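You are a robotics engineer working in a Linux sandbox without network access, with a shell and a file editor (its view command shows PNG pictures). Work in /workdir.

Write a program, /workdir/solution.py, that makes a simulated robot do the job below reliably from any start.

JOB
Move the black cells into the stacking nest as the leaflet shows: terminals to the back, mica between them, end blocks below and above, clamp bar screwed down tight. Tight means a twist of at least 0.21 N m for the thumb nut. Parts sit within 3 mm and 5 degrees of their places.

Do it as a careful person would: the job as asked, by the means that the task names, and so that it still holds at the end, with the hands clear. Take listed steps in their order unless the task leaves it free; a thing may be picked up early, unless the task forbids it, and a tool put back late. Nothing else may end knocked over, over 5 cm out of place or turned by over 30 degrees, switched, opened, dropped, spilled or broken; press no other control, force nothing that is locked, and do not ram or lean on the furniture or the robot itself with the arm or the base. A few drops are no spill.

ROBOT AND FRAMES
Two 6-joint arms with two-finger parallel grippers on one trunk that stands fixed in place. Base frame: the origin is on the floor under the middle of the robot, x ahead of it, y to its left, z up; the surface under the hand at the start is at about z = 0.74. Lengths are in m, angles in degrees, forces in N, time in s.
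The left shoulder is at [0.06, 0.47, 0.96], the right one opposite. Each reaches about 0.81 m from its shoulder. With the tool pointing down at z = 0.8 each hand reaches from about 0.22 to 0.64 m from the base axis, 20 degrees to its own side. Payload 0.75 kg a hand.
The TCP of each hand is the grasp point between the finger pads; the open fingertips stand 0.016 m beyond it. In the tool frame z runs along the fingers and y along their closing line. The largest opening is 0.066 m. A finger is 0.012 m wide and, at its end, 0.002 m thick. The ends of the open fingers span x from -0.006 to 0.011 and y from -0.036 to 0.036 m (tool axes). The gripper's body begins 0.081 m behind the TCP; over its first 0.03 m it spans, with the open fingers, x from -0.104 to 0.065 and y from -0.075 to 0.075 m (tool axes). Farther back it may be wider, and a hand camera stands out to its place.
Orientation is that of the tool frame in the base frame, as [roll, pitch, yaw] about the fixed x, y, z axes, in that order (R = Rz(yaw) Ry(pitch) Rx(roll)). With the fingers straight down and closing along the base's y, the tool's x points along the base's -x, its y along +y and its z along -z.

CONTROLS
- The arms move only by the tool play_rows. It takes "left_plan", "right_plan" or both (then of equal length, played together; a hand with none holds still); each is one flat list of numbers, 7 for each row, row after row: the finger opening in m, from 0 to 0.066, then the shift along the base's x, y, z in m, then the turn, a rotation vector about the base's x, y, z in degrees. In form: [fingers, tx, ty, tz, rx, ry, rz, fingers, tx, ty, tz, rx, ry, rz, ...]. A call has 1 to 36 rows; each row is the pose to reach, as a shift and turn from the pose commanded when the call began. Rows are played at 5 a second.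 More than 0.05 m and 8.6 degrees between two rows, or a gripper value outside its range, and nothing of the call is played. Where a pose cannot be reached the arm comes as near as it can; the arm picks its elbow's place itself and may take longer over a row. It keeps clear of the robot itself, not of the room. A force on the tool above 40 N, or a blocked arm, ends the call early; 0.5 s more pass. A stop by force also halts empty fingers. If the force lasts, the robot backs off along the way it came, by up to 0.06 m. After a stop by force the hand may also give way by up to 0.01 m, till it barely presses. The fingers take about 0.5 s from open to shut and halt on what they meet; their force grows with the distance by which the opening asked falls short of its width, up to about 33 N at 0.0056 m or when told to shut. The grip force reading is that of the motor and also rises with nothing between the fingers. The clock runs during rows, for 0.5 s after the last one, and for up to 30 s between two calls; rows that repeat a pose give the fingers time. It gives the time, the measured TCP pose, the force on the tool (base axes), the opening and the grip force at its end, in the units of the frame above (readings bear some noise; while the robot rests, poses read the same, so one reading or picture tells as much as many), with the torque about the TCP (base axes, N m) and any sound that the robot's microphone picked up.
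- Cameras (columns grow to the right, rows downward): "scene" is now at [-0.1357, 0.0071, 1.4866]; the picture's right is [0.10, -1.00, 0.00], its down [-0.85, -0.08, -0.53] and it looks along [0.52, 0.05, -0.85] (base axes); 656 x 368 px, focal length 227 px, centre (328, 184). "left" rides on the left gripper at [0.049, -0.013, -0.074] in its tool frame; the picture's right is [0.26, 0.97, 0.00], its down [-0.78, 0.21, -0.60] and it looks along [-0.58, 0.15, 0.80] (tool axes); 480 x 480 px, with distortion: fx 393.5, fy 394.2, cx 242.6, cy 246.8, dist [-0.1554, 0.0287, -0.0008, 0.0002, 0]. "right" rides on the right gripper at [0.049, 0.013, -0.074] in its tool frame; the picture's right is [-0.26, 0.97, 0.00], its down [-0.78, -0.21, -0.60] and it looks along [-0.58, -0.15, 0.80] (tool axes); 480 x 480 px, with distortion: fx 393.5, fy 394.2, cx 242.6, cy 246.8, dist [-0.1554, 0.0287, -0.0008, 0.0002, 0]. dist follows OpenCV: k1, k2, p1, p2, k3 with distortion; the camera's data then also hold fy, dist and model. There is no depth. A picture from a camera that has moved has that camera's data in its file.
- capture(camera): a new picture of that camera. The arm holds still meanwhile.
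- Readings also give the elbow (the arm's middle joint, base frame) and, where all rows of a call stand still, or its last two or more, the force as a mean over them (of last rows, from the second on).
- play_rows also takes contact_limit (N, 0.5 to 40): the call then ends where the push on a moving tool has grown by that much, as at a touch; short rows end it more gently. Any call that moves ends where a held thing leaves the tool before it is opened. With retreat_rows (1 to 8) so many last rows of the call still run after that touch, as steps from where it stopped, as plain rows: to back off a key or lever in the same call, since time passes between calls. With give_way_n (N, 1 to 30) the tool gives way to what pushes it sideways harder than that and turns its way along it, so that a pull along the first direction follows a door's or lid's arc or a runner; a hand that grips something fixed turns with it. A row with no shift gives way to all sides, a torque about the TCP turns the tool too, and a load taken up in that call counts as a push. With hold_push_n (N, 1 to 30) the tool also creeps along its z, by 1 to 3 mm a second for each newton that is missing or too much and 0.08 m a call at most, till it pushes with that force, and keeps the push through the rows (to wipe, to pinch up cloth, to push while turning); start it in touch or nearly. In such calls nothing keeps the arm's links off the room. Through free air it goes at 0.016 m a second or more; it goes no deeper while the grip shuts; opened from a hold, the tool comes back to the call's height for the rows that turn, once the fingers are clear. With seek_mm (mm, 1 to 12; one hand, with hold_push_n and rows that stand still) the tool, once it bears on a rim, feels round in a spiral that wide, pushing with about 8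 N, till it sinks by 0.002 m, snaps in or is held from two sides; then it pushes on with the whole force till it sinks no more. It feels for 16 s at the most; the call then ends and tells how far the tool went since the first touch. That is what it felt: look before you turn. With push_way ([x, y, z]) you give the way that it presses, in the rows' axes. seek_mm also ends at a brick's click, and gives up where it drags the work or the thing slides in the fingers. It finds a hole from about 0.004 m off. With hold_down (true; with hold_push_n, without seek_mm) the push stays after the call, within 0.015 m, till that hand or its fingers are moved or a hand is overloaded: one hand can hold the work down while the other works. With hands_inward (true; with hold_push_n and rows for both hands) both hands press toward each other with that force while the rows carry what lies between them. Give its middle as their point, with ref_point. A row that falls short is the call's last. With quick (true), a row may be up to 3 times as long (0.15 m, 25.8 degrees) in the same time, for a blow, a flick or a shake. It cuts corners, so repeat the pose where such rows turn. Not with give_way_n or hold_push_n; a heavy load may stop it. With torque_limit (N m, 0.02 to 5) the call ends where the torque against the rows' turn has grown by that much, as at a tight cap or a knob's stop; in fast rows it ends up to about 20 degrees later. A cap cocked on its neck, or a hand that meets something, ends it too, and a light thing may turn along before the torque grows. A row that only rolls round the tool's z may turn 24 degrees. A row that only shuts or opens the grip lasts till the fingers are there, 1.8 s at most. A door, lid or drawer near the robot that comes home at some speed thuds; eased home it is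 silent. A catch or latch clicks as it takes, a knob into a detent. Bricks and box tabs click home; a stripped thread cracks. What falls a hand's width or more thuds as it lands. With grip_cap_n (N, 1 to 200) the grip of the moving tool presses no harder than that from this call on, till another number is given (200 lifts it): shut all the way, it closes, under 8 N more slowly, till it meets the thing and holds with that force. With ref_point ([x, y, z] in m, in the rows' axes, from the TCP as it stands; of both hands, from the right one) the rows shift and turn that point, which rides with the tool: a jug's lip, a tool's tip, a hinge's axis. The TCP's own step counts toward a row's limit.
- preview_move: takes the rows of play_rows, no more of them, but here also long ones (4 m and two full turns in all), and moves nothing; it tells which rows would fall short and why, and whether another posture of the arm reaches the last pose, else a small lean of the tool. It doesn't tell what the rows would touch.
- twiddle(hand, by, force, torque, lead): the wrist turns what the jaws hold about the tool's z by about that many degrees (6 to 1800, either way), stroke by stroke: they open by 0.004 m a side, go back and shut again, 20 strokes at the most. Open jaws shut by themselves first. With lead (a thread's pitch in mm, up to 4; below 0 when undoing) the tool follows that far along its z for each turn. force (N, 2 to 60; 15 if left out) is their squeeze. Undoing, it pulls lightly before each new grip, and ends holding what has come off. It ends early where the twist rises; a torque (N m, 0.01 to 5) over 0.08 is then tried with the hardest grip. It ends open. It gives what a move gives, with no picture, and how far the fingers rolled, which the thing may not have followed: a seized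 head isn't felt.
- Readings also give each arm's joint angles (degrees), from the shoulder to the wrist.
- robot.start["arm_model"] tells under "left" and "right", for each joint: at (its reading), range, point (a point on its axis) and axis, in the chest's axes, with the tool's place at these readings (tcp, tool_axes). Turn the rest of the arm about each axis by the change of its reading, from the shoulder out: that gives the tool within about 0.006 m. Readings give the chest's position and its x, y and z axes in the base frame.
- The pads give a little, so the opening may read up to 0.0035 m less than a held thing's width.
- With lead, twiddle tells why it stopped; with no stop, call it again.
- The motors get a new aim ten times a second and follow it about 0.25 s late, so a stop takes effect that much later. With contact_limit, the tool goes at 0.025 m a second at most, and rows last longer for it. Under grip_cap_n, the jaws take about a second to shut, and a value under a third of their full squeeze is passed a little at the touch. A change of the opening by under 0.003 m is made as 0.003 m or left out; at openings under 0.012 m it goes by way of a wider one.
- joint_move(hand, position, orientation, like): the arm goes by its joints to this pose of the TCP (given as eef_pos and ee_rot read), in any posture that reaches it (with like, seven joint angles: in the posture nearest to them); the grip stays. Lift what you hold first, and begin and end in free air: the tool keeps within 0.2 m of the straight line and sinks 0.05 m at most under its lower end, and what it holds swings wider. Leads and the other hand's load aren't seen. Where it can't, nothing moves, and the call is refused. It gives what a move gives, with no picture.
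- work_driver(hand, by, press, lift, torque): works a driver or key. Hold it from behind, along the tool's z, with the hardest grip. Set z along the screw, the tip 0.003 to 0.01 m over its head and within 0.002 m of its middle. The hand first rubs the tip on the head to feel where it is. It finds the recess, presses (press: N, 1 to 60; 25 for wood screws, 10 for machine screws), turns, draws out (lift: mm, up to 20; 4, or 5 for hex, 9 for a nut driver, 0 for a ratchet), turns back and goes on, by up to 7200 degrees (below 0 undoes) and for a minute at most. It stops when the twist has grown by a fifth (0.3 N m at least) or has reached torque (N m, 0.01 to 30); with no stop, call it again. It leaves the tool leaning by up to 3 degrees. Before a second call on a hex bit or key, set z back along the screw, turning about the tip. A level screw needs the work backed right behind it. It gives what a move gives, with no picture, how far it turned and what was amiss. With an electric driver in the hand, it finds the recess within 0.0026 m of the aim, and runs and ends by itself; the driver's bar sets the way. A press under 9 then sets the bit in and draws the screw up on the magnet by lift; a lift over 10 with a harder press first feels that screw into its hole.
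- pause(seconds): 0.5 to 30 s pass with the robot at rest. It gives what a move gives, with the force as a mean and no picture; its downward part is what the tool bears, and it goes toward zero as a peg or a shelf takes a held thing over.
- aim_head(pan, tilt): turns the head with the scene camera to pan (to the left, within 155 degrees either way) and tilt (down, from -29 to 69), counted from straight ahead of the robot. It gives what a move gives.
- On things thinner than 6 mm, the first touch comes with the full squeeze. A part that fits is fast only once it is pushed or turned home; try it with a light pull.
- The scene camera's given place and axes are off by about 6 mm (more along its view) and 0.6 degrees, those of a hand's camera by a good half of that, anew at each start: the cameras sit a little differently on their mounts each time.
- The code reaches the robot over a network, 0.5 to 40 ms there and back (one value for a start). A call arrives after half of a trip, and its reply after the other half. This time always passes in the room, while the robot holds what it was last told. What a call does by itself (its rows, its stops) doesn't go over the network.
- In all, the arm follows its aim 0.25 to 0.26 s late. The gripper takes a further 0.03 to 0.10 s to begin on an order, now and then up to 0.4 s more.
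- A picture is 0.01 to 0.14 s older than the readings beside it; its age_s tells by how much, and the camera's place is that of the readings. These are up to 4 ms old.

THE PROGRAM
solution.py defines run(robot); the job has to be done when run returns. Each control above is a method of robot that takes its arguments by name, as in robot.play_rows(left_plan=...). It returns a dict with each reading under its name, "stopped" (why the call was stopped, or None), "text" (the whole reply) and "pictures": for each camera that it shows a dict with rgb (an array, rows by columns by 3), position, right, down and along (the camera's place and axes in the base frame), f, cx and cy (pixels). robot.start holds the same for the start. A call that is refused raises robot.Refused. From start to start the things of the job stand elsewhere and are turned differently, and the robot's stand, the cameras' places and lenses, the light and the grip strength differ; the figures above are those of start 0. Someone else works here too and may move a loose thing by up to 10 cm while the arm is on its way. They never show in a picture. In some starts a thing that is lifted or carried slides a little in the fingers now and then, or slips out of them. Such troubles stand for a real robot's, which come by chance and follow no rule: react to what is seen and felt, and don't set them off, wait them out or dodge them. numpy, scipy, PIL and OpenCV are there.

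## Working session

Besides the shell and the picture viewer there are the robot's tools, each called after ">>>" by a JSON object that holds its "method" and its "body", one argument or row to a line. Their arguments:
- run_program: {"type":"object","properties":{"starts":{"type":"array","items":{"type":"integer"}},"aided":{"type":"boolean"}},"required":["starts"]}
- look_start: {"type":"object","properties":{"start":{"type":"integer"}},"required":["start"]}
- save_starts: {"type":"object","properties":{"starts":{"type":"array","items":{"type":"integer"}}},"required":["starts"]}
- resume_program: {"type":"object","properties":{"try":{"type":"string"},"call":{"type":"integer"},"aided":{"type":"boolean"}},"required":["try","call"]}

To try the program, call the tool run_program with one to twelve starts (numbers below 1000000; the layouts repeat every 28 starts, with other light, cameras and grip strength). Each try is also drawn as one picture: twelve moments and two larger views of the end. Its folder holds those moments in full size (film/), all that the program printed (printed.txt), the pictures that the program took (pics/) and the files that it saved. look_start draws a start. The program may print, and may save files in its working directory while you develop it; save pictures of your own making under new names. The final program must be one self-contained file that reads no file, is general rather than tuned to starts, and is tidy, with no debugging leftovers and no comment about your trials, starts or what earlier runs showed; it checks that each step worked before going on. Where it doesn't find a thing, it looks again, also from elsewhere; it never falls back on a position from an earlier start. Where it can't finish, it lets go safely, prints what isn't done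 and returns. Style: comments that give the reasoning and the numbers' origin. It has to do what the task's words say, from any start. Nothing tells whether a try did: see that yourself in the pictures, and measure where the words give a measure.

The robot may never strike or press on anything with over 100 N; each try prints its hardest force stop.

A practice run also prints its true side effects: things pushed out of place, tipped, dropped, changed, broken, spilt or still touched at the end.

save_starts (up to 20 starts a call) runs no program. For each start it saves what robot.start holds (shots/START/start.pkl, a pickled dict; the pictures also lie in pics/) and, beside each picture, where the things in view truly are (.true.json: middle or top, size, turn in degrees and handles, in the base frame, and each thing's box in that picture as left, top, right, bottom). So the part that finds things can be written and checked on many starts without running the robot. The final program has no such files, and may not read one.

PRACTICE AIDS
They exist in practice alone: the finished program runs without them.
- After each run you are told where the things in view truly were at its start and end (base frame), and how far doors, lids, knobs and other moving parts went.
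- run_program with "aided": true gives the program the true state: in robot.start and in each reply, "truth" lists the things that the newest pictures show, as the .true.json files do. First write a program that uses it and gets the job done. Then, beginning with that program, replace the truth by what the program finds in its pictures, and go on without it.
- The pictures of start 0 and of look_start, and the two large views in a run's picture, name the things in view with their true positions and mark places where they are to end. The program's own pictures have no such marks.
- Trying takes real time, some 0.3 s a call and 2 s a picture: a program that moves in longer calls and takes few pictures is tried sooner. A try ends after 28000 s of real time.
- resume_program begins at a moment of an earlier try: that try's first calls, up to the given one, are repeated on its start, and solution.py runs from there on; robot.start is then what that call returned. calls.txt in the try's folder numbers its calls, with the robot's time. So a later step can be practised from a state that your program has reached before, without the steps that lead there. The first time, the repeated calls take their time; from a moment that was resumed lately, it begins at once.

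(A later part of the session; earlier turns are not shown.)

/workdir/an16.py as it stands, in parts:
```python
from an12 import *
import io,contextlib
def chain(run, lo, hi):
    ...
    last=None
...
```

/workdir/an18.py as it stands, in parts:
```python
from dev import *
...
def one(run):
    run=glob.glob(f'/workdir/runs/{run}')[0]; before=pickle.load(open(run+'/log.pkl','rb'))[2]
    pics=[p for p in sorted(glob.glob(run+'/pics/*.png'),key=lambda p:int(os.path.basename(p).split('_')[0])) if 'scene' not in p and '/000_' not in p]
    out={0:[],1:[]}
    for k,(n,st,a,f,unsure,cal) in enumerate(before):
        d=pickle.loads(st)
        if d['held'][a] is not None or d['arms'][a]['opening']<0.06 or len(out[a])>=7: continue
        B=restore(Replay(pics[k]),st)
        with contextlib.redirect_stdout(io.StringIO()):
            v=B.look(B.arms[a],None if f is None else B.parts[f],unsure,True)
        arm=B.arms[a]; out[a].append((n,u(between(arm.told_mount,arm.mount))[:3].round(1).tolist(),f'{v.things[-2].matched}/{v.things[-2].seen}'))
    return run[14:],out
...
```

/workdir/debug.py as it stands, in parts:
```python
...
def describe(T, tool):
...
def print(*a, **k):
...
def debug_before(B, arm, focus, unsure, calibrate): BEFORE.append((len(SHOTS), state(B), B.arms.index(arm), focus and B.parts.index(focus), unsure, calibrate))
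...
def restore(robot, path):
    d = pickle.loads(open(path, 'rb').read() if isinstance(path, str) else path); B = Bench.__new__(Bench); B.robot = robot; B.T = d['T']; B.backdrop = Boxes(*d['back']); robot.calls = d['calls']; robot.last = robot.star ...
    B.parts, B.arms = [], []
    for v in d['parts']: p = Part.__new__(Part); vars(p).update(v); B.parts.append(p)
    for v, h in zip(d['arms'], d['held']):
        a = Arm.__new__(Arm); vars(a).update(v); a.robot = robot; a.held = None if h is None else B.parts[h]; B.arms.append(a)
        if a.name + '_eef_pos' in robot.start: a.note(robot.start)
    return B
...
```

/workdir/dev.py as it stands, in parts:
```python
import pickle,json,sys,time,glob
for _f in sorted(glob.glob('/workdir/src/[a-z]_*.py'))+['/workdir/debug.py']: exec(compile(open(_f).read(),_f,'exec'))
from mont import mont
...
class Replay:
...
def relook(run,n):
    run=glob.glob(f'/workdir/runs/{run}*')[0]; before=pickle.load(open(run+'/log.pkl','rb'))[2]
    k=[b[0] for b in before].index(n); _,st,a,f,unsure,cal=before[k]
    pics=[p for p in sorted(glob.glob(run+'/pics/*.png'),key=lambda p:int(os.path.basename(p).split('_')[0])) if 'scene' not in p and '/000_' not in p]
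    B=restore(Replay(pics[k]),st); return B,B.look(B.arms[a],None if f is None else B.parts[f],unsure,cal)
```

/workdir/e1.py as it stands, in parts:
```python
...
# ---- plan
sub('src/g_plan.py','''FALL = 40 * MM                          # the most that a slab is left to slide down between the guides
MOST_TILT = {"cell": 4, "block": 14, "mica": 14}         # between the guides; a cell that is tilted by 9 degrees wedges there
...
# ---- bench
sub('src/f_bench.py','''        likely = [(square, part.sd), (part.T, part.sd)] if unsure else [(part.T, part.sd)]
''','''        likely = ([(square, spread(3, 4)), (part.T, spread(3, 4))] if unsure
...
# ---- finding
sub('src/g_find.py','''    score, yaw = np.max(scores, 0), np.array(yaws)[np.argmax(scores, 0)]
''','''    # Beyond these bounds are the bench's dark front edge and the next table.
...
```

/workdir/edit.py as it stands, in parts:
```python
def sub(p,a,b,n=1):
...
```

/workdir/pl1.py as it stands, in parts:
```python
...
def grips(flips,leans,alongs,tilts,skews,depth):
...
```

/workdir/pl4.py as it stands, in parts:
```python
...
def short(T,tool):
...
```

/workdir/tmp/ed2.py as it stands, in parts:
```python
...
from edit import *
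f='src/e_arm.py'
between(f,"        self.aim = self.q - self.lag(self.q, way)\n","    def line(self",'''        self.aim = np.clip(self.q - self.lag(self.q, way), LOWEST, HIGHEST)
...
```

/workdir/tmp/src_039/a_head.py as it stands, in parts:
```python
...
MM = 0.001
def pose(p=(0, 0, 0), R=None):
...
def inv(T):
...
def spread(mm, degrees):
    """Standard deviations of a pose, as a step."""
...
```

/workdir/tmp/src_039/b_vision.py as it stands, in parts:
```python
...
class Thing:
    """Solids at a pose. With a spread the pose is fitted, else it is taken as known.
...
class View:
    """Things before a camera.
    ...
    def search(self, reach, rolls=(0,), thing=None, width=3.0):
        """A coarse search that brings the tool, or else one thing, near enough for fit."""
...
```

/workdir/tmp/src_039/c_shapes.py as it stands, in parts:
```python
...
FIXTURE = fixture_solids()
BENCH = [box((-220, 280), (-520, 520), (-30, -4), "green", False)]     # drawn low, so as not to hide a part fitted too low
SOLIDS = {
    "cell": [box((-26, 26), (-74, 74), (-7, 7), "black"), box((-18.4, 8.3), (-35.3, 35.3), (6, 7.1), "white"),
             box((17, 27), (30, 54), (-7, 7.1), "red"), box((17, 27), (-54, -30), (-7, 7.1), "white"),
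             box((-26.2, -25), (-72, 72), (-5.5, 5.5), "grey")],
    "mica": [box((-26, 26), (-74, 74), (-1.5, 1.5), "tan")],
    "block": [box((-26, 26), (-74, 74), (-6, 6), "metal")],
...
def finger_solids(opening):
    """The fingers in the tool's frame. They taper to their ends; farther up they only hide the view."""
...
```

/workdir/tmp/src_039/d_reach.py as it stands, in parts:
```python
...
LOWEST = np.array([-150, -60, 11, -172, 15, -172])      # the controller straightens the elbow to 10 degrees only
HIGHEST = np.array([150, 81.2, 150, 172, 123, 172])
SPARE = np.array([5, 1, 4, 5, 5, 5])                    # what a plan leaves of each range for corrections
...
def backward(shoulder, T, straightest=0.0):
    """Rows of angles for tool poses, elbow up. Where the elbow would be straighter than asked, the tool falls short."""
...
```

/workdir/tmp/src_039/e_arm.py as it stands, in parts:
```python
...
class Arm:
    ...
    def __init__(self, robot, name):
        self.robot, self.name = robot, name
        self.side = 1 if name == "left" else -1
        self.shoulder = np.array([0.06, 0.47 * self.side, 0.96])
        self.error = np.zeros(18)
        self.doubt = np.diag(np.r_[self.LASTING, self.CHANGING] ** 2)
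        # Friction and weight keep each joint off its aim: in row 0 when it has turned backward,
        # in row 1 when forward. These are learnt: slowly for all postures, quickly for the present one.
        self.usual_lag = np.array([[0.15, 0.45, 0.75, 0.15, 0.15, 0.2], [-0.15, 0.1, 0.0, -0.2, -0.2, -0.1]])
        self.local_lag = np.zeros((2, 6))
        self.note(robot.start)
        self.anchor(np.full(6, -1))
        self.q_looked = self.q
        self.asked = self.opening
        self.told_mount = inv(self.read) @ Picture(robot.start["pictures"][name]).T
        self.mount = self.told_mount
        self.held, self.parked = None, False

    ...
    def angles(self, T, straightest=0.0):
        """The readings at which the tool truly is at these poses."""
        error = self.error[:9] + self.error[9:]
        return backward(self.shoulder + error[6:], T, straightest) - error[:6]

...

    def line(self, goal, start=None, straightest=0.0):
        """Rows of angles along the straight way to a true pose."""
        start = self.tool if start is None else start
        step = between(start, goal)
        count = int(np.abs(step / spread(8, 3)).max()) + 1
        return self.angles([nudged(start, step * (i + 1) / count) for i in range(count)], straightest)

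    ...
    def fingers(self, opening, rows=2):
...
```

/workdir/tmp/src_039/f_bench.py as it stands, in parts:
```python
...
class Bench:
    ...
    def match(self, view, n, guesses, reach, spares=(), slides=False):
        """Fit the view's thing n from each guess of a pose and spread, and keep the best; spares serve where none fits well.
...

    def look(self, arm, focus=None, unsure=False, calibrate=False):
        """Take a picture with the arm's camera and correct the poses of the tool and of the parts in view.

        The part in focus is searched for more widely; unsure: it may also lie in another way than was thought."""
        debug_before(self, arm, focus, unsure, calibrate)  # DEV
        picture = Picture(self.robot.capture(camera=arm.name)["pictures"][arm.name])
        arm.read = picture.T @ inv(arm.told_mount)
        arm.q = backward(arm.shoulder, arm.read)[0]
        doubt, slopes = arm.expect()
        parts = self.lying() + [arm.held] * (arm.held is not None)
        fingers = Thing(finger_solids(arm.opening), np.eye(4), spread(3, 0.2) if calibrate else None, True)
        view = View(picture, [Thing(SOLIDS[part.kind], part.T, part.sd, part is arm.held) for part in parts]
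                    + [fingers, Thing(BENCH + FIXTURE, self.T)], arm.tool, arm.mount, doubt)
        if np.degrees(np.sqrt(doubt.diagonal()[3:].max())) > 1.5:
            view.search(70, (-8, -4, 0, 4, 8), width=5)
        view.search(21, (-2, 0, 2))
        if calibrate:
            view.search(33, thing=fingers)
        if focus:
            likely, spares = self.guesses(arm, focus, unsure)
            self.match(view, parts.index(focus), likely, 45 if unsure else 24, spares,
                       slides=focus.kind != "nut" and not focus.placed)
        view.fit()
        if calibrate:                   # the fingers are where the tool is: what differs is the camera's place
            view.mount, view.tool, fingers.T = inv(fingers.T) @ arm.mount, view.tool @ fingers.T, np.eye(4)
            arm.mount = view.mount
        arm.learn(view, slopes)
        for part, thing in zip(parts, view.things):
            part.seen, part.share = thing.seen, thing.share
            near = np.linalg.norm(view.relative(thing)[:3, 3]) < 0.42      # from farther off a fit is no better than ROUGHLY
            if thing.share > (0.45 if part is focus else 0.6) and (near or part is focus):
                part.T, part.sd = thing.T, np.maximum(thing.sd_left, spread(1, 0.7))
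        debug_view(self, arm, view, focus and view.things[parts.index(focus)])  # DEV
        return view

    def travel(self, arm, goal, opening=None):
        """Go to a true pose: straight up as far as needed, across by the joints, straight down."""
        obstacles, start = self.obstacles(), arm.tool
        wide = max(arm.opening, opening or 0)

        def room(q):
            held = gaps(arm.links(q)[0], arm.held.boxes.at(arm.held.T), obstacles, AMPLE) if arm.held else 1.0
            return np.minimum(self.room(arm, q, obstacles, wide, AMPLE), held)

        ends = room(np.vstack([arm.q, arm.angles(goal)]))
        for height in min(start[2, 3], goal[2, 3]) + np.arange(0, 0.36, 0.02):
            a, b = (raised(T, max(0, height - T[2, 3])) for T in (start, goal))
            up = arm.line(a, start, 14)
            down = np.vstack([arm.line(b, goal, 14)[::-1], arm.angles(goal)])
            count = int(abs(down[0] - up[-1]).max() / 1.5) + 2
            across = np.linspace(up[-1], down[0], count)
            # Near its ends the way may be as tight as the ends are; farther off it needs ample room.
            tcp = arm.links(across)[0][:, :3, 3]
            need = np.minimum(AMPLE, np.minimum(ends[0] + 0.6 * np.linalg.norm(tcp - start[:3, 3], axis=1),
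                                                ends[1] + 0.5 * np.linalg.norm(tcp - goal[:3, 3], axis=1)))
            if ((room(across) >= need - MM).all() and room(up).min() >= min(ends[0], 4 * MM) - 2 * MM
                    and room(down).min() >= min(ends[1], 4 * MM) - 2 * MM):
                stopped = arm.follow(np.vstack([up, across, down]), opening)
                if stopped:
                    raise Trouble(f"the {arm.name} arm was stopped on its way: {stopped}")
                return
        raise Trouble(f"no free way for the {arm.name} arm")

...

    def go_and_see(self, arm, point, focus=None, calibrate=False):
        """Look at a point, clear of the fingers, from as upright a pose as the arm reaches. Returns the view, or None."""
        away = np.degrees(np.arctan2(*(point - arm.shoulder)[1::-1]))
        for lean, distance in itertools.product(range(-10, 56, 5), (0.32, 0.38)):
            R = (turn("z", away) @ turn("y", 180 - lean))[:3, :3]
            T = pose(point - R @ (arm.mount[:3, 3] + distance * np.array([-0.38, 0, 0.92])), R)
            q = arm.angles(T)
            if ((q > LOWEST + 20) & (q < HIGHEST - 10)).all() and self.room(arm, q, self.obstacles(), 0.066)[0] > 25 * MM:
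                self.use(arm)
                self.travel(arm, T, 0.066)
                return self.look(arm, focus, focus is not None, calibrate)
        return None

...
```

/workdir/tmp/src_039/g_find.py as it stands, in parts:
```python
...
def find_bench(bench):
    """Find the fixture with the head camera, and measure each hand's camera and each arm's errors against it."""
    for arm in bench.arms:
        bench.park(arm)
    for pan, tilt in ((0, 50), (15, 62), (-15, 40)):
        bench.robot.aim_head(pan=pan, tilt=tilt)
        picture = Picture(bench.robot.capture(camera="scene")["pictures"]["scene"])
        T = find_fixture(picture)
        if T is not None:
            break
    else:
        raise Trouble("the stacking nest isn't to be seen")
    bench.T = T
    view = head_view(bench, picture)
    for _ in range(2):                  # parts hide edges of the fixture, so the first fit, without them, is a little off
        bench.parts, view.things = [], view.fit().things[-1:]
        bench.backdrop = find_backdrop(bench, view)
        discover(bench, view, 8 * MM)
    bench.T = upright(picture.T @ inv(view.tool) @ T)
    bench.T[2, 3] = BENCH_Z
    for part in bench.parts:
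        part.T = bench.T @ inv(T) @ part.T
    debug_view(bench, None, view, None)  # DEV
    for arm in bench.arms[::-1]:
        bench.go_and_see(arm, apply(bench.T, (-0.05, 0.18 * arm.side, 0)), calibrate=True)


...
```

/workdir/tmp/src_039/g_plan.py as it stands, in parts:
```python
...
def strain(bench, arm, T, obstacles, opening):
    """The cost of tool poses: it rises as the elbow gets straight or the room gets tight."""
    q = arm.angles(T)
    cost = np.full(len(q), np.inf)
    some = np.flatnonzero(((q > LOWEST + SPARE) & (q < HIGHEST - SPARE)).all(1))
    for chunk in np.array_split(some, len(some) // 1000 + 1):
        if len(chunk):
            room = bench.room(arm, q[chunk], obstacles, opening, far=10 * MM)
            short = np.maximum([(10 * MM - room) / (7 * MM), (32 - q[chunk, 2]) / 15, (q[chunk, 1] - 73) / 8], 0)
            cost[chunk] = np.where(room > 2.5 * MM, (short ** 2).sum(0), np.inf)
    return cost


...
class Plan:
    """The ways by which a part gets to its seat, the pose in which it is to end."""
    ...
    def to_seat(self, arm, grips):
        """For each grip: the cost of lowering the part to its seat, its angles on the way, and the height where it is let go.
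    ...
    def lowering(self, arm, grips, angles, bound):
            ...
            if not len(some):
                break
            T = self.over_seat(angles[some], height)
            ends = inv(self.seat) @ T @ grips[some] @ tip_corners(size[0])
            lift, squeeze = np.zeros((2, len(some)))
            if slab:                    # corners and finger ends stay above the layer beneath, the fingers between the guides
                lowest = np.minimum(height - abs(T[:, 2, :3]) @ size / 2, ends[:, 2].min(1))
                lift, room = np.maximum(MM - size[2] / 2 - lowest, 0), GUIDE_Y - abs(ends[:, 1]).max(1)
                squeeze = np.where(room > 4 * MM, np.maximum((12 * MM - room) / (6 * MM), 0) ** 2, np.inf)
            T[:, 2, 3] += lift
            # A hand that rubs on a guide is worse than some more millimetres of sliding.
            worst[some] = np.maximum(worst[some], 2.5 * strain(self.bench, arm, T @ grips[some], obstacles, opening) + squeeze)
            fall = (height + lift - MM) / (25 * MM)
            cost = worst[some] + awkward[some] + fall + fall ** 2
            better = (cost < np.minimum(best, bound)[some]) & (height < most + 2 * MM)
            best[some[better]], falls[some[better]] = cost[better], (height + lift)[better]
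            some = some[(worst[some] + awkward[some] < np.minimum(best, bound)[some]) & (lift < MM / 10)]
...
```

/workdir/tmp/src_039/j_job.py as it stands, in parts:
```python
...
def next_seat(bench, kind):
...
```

```bash
cd /workdir && python3 - <<'E'
from edit import *
sub('src/f_bench.py','''    def look(self, arm, focus=None, unsure=False, calibrate=False):''','''    def look(self, arm, focus=None, unsure=False):''')
sub('src/f_bench.py','''        debug_before(self, arm, focus, unsure, calibrate)  # DEV
''','''        calibrate = not arm.calibrated and not arm.held
        debug_before(self, arm, focus, unsure, calibrate)  # DEV
''')
sub('src/f_bench.py','''        fingers = Thing(finger_solids(arm.opening), np.eye(4), spread(3, 0.2) if calibrate else None, True)
        view = View(picture, [Thing(SOLIDS[part.kind], part.T, part.sd, part is arm.held) for part in parts]
                    + [fingers, Thing(BENCH + FIXTURE, self.T)], arm.tool, arm.mount, doubt)
''','''        view = View(picture, [Thing(SOLIDS[part.kind], part.T, part.sd, part is arm.held) for part in parts]
                    + [Thing(finger_solids(arm.opening), np.eye(4), rides=True), Thing(BENCH + FIXTURE, self.T)],
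                    arm.tool, arm.mount, doubt)
''')
sub('src/f_bench.py','''        if calibrate:
            view.search(33, thing=fingers)
''','''        if calibrate:                   # the search only shifts the picture, so several depths are tried
            self.match(view, len(parts), [(pose(arm.mount[:3, 2] * depth * MM), spread(3, 0.2)) for depth in (0, -4, 4, -8, 8)], 33)
''')
sub('src/f_bench.py','''            view.mount, view.tool, fingers.T = inv(fingers.T) @ arm.mount, view.tool @ fingers.T, np.eye(4)
            arm.mount = view.mount
''','''            fingers = view.things[len(parts)]
            view.mount, view.tool, fingers.T = inv(fingers.T) @ arm.mount, view.tool @ fingers.T, np.eye(4)
            arm.mount, arm.calibrated = view.mount, fingers.share > 0.88    # less means that a finger's edge is missed
''')
sub('src/f_bench.py','''    def go_and_see(self, arm, point, focus=None, calibrate=False):''','''    def go_and_see(self, arm, point, focus=None):''')
sub('src/f_bench.py','''focus is not None, calibrate)''','''focus is not None)''')
sub('src/g_find.py',''', calibrate=True)''',''')''')
sub('src/e_arm.py','''        self.mount = self.told_mount
''','''        self.mount, self.calibrated = self.told_mount, False
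''')
sub('debug.py','''a = Arm.__new__(Arm); vars(a).update(v);''','''a = Arm.__new__(Arm); a.calibrated = True; vars(a).update(v);''')
sub('dev.py','''B=restore(Replay(pics[k]),st); return B,B.look(B.arms[a],None if f is None else B.parts[f],unsure,cal)''','''B=restore(Replay(pics[k]),st); B.arms[a].calibrated=not cal; return B,B.look(B.arms[a],None if f is None else B.parts[f],unsure)''')
sub('an18.py','''v=B.look(B.arms[a],None if f is None else B.parts[f],unsure,True)''','''B.arms[a].calibrated=False; B.arms[a].mount=B.arms[a].told_mount; v=B.look(B.arms[a],None if f is None else B.parts[f],unsure)''')
sub('an18.py','>=7','>=NN'); sub('an18.py','def one','NN=int(os.environ.get("NN",5))\ndef one'); sub('an18.py','Pool(4)','Pool(2)')
E
grep -n "cal" an13.py an16.py; time python3 an18.py 039_start110 038_start80 039_start101 039_start87; NN=1 python3 an18.py $(cd runs; ls -d 039* 038* 037*) | paste - - - 
```

```text
039_start110
   0 [2.5, -4.7, -2.9]97/105 [2.5, -4.6, -2.8]110/118 [2.5, -4.7, -2.9]111/112 [2.4, -4.7, -2.9]132/136 [2.5, -4.7, -3.0]130/136
   1 [5.2, 2.1, -7.7]108/109 [5.1, 2.0, -7.5]133/134 [5.1, 2.0, -7.6]133/135 [5.2, 1.9, -7.6]126/133 [5.3, 2.0, -7.8]138/139
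038_start80
   0 [0.8, 1.1, -3.4]85/86 [0.8, 1.1, -3.4]95/97 [0.8, 1.0, -3.4]119/123 [0.8, 1.0, -3.5]122/128 [0.8, 1.1, -3.6]133/139
   1 [8.8, -0.1, -6.9]128/130 [9.0, -0.2, -7.2]107/116 [8.9, -0.2, -7.1]112/122 [8.9, -0.2, -7.1]112/121 [8.9, -0.1, -6.6]107/129
039_start101
   0 [2.2, -5.1, -5.4]112/116 [0.2, -2.5, 0.4]89/108 [2.2, -5.1, -5.3]102/103 [2.2, -5.1, -5.3]116/123 [2.3, -5.2, -5.5]110/113
   1 [-4.8, 1.5, 0.2]127/128 [-4.7, 1.5, 0.3]135/136 [-4.8, 1.5, 0.2]125/125 [-4.7, 1.5, 0.1]120/125 [-4.7, 1.5, 0.1]125/129
039_start87
   0 [4.5, 0.9, -5.0]107/108 [4.6, 0.9, -5.0]111/114 [4.5, 0.8, -4.9]117/121 [4.4, 0.9, -4.7]130/131 [4.4, 0.9, -4.7]132/134
   1 [-3.0, 0.9, 5.6]123/124 [-3.0, 0.9, 5.7]132/132 [-3.0, 0.9, 5.6]138/140 [-3.0, 0.9, 5.5]137/139 [-3.0, 0.9, 5.5]137/139
037_start58	   0 [-0.9, 3.7, -1.5]94/97	   1 [-0.2, -4.5, 1.2]128/130
037_start60	   0 [2.4, -1.9, -0.9]113/115	   1 [-2.5, -4.6, 1.3]118/122
037_start63	   0 [0.1, -1.2, 1.9]116/118	   1 [0.8, 1.5, -4.2]118/121
037_start65	   0 [0.5, -0.4, 0.6]90/91	   1 [1.9, -1.6, -6.8]109/110
037_start67	   0 [-1.2, 0.5, -3.0]111/113	   1 [-3.5, -1.5, -3.7]127/129
037_start75	   0 [-4.9, -3.1, 8.0]116/116	   1 [-1.2, 0.8, 0.3]130/131
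037_start76	   0 [-1.4, -1.2, 5.3]129/131	   1 [-0.6, -1.1, 0.6]109/110
037_start85	   0 [2.5, -1.4, 0.1]119/121	   1 [-1.0, -2.5, -1.7]111/113
038_start61	   0 [0.4, 0.3, -4.9]96/96	   1 [-2.8, 3.5, 2.2]106/108
038_start64	   0 [1.8, 1.7, 0.5]101/102	   1 [5.3, -0.4, -4.2]112/114
038_start72	   0 [-1.9, -0.7, 3.6]102/103	   1 [-2.5, -0.9, -0.7]131/132
038_start74	   0 [2.7, -2.6, -2.6]101/101	   1 [1.3, 0.3, -3.5]130/131
038_start77	   0 [1.1, -3.0, 3.5]91/92	   1 [-0.8, 2.6, 2.0]108/109
038_start78	   0 [-1.5, 5.3, 1.8]117/118	   1 [-1.8, 2.9, 0.3]128/132
038_start80	   0 [0.8, 1.1, -3.4]85/86	   1 [8.8, -0.1, -6.9]128/130
038_start81	   0 [1.3, 2.4, 6.7]119/123	   1 [1.8, 0.5, 2.4]123/123
038_start83	   0 [-1.6, 4.7, -1.3]119/119	   1 [0.8, -3.9, -5.5]129/131
038_start86	   0 [2.1, -2.4, -1.3]86/88	   1 [1.3, 3.9, -3.1]125/129
039_start101	   0 [2.2, -5.1, -5.4]112/116	   1 [-4.8, 1.5, 0.2]127/128
039_start104	   0 [1.0, 3.3, -0.1]123/126	   1 [-2.3, -0.0, 5.1]110/113
039_start108	   0 [2.1, 2.5, 0.7]100/100	   1 [1.8, 2.5, -4.1]117/121
039_start110	   0 [2.5, -4.7, -2.9]97/105	   1 [5.2, 2.1, -7.7]108/109
039_start113	   0 [-0.2, -3.5, -2.0]114/116	   1 [-0.8, -1.4, 0.3]105/106
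039_start66	   0 [1.0, 0.6, 2.3]100/102	   1 [1.5, -5.5, -4.1]122/122
039_start68	   0 [-2.0, 0.7, 0.1]101/104	   1 [1.2, -2.1, -6.8]127/129
039_start71	   0 [0.7, -1.3, -1.0]113/115	   1 [-1.3, -0.1, -4.7]131/131
039_start84	   0 [-1.5, 3.3, 1.8]96/99	   1 [1.0, -0.7, -3.7]132/132
039_start87	   0 [4.5, 0.9, -5.0]107/108	   1 [-3.0, 0.9, 5.6]123/124
039_start97	   0 [-2.7, 2.4, -2.3]91/92	   1 [0.6, 0.7, -1.7]107/111
039_start98	   0 [-0.3, 0.0, -1.1]120/122	   1 [-1.5, -2.2, -0.2]106/108
real	0m21.559s
user	0m42.069s
sys	0m0.228s
```

```bash
cd /workdir && python3 - <<'E'
from edit import *
sub('src/e_arm.py','''        return backward(self.shoulder + error[6:], T, straightest) - error[:6]''','''        return backward(self.shoulder + error[6:], T, straightest + error[2]) - error[:6]''')
sub('src/e_arm.py','''    def line(self, goal, start=None, straightest=0.0):
        """Rows of angles along the straight way to a true pose."""''','''    def line(self, goal, start=None):
        """Rows of angles along the straight way to a true pose; where that is out of reach, the tool falls short."""''')
sub('src/e_arm.py','''for i in range(count)], straightest)''','''for i in range(count)], LOWEST[2] + 1)''')
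sub('src/f_bench.py','''arm.line(a, start, 14)''','''arm.line(a, start)''')
sub('src/f_bench.py','''arm.line(b, goal, 14)''','''arm.line(b, goal)''')
E
grep -n "\.line(" src/*.py; grep -B1 -E "held" runs/039_start113/log.txt | grep look | head -8 | cut -c1-30; cat > t9.py <<'E'
from dev import *
B,v=relook('039_start113',9)
arm=B.arms[1]; part=arm.held
seat=next_seat(B,'block'); t0=time.time(); plan=Plan(B,'block',seat); print(time.time()-t0, B.T[:3,3], arm.error)
for a in B.arms:
    d=plan.direct[a]; c=plan.to_seat(a,plan.grips)
    k=np.argsort(c[0])[:12]
    print(a.name, np.isfinite(d).sum())
    for i in k: print('  ',describe(np.eye(4),plan.grips[i]), round(c[0][i],1), round(d[i],1), c[1][i], round(c[2][i]*1000))
g=inv(part.T); print(describe(np.eye(4),g)); print(plan.to_seat(arm,g[None]))
E
python3 t9.py
```

```text
src/e_arm.py:155:        return self.follow(self.line(goal), **options)
src/f_bench.py:171:            up = arm.line(a, start)
src/f_bench.py:172:            down = np.vstack([arm.line(b, goal)[::-1], arm.angles(goal)])
src/f_bench.py:192:            path = np.vstack([arm.line(aside), arm.line(raised(aside, max(height - 20 * MM, 0)), aside)])
  look9 c29 right fix 250/267 
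  look10 c32 right fix 43/48 d
  look14 c45 right fix 28/41 d
  look15 c49 right fix 33/48 d
  look19 c66 right fix 27/40 d
  look20 c68 right fix 39/52 d
  look24 c81 right fix 31/37 d
  look25 c84 right fix 43/49 d
  look0 c28 right fix 250/267 d=[-0.1  0.4  0.2  0.   0.   0. ] | 126/129 d=[-0.8  0.1  0.1  0.1 -0.4  0.2]
1.9060673713684082 [0.5 0.  0.7] [ 0.1 -0.2  0.4 -1.8 -2.2 -2.3  0.   0.   0.  -0.1 -0.1 -0.   0.2  0.1 -0.   0.  -0.   0. ]
left 16
   lean36.0 tilt0.0 yaw180.0 x0.0 al54.0 d-4.0 9.6 10.8 [ -4. -16. -10.  -8. 180.] 29
   lean36.0 tilt0.0 yaw0.0 x0.0 al-54.0 d-4.0 9.6 10.8 [ -4. -16. -10.  -8.   0.] 29
   lean42.0 tilt0.0 yaw0.0 x0.0 al-54.0 d-4.0 9.9 11.1 [ -4. -16. -10.   0.   0.] 29
   lean42.0 tilt0.0 yaw180.0 x0.0 al54.0 d-4.0 9.9 11.1 [ -4. -16. -10.   0. 180.] 29
   lean39.0 tilt0.0 yaw0.0 x0.0 al-54.0 d-4.0 10.1 11.3 [ -4. -16. -10.   0.   0.] 21
   lean39.0 tilt0.0 yaw180.0 x0.0 al54.0 d-4.0 10.1 11.3 [ -4. -16. -10.   0. 180.] 21
   lean45.0 tilt0.0 yaw0.0 x0.0 al-54.0 d-4.0 10.9 12.1 [ -4.  -8. -10.   0.   0.] 37
   lean45.0 tilt0.0 yaw180.0 x0.0 al54.0 d-4.0 10.9 12.1 [ -4.  -8. -10.   0. 180.] 37
   lean48.0 tilt0.0 yaw0.0 x0.0 al-54.0 d-4.0 12.0 13.2 [ -4.  -8. -10.   0.   0.] 45
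   lean48.0 tilt0.0 yaw180.0 x0.0 al54.0 d-4.0 12.0 13.2 [ -4.  -8. -10.   0. 180.] 45
   lean15.0 tilt0.0 yaw180.0 x0.0 al-24.0 d-4.0 12.3 13.5 [ -4. -16. -10.   0. 180.] 57
   lean15.0 tilt0.0 yaw0.0 x0.0 al24.0 d-4.0 12.3 13.5 [ -4. -16. -10.   0.   0.] 57
right 20
   lean30.0 tilt0.0 yaw180.0 x0.0 al48.0 d-4.0 8.4 9.6 [ -4.  16. -10.   8.   0.] 16
   lean30.0 tilt0.0 yaw0.0 x0.0 al-48.0 d-4.0 8.4 9.6 [ -4.  16. -10.   8. 180.] 16
   lean33.0 tilt0.0 yaw180.0 x0.0 al54.0 d-4.0 9.2 10.4 [ -4.  16. -10.   8.   0.] 17
   lean33.0 tilt0.0 yaw0.0 x0.0 al-54.0 d-4.0 9.2 10.4 [ -4.  16. -10.   8. 180.] 17
   lean36.0 tilt0.0 yaw0.0 x0.0 al-54.0 d-4.0 9.3 10.5 [ -4.  16. -10.   8. 180.] 29
   lean36.0 tilt0.0 yaw180.0 x0.0 al54.0 d-4.0 9.3 10.5 [ -4.  16. -10.   8.   0.] 29
   lean39.0 tilt0.0 yaw180.0 x0.0 al54.0 d-4.0 9.3 10.5 [ -4.  16. -10.   0.   0.] 21
   lean39.0 tilt0.0 yaw0.0 x0.0 al-54.0 d-4.0 9.3 10.5 [ -4.  16. -10.   0. 180.] 21
   lean42.0 tilt0.0 yaw0.0 x0.0 al-54.0 d-4.0 9.3 10.5 [ -4.   8. -10.   0. 180.] 29
   lean42.0 tilt0.0 yaw180.0 x0.0 al54.0 d-4.0 9.3 10.5 [ -4.   8. -10.   0.   0.] 29
   lean45.0 tilt0.0 yaw180.0 x0.0 al54.0 d-4.0 10.6 11.8 [ -4.   8. -10.   0.   0.] 37
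   lean45.0 tilt0.0 yaw0.0 x0.0 al-54.0 d-4.0 10.6 11.8 [ -4.   8. -10.   0. 180.] 37
lean29.7 tilt-0.0 yaw0.2 x0.1 al-48.1 d-3.8
(array([inf]), array([[0., 0., 0., 0., 0.]]), array([0.]))
```

```bash
cd /workdir && cat > t9.py <<'E'
from dev import *
import dev, io, contextlib, inspect
src=open('src/g_plan.py').read()
L=[]
for n in (9,14,19,24,30,35,40,45):
    try:
        with contextlib.redirect_stdout(io.StringIO()): B,v=relook('039_start113',n)
    except Exception as e: continue
    if B.arms[1].held: L.append(B)
def trial(name,*subs):
    s=src
    for a,b in subs: assert a in s,a; s=s.replace(a,b)
    exec(s,vars(dev)); out=[]
    for B in L:
        arm=B.arms[1]; p=dev.Plan.__new__(dev.Plan); p.bench,p.kind,p.seat=B,'block',next_seat(B,'block')
        c,a,f=p.to_seat(arm,inv(arm.held.T)[None]); out.append(f'{c[0]:.1f}/{f[0]*1000:.0f}')
    print(name,out)
trial('base')
trial('room1',('room > 2.5 * MM','room > 1 * MM'))
trial('spare',('LOWEST + SPARE) & (q < HIGHEST - SPARE','LOWEST + SPARE/2) & (q < HIGHEST - SPARE/2'))
trial('ends',('room > 4 * MM','room > 2 * MM'))
trial('all',('room > 4 * MM','room > 2 * MM'),('room > 2.5 * MM','room > 1 * MM'),('LOWEST + SPARE) & (q < HIGHEST - SPARE','LOWEST + SPARE/2) & (q < HIGHEST - SPARE/2'))
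E
python3 t9.py
```

```text
base ['inf/0', 'inf/0', 'inf/0', 'inf/0']
room1 ['inf/0', 'inf/0', 'inf/0', 'inf/0']
spare ['8.9/16', '9.2/16', '8.6/16', '9.6/16']
ends ['inf/0', 'inf/0', 'inf/0', 'inf/0']
all ['8.9/16', '9.2/16', '8.6/16', '9.6/16']
```

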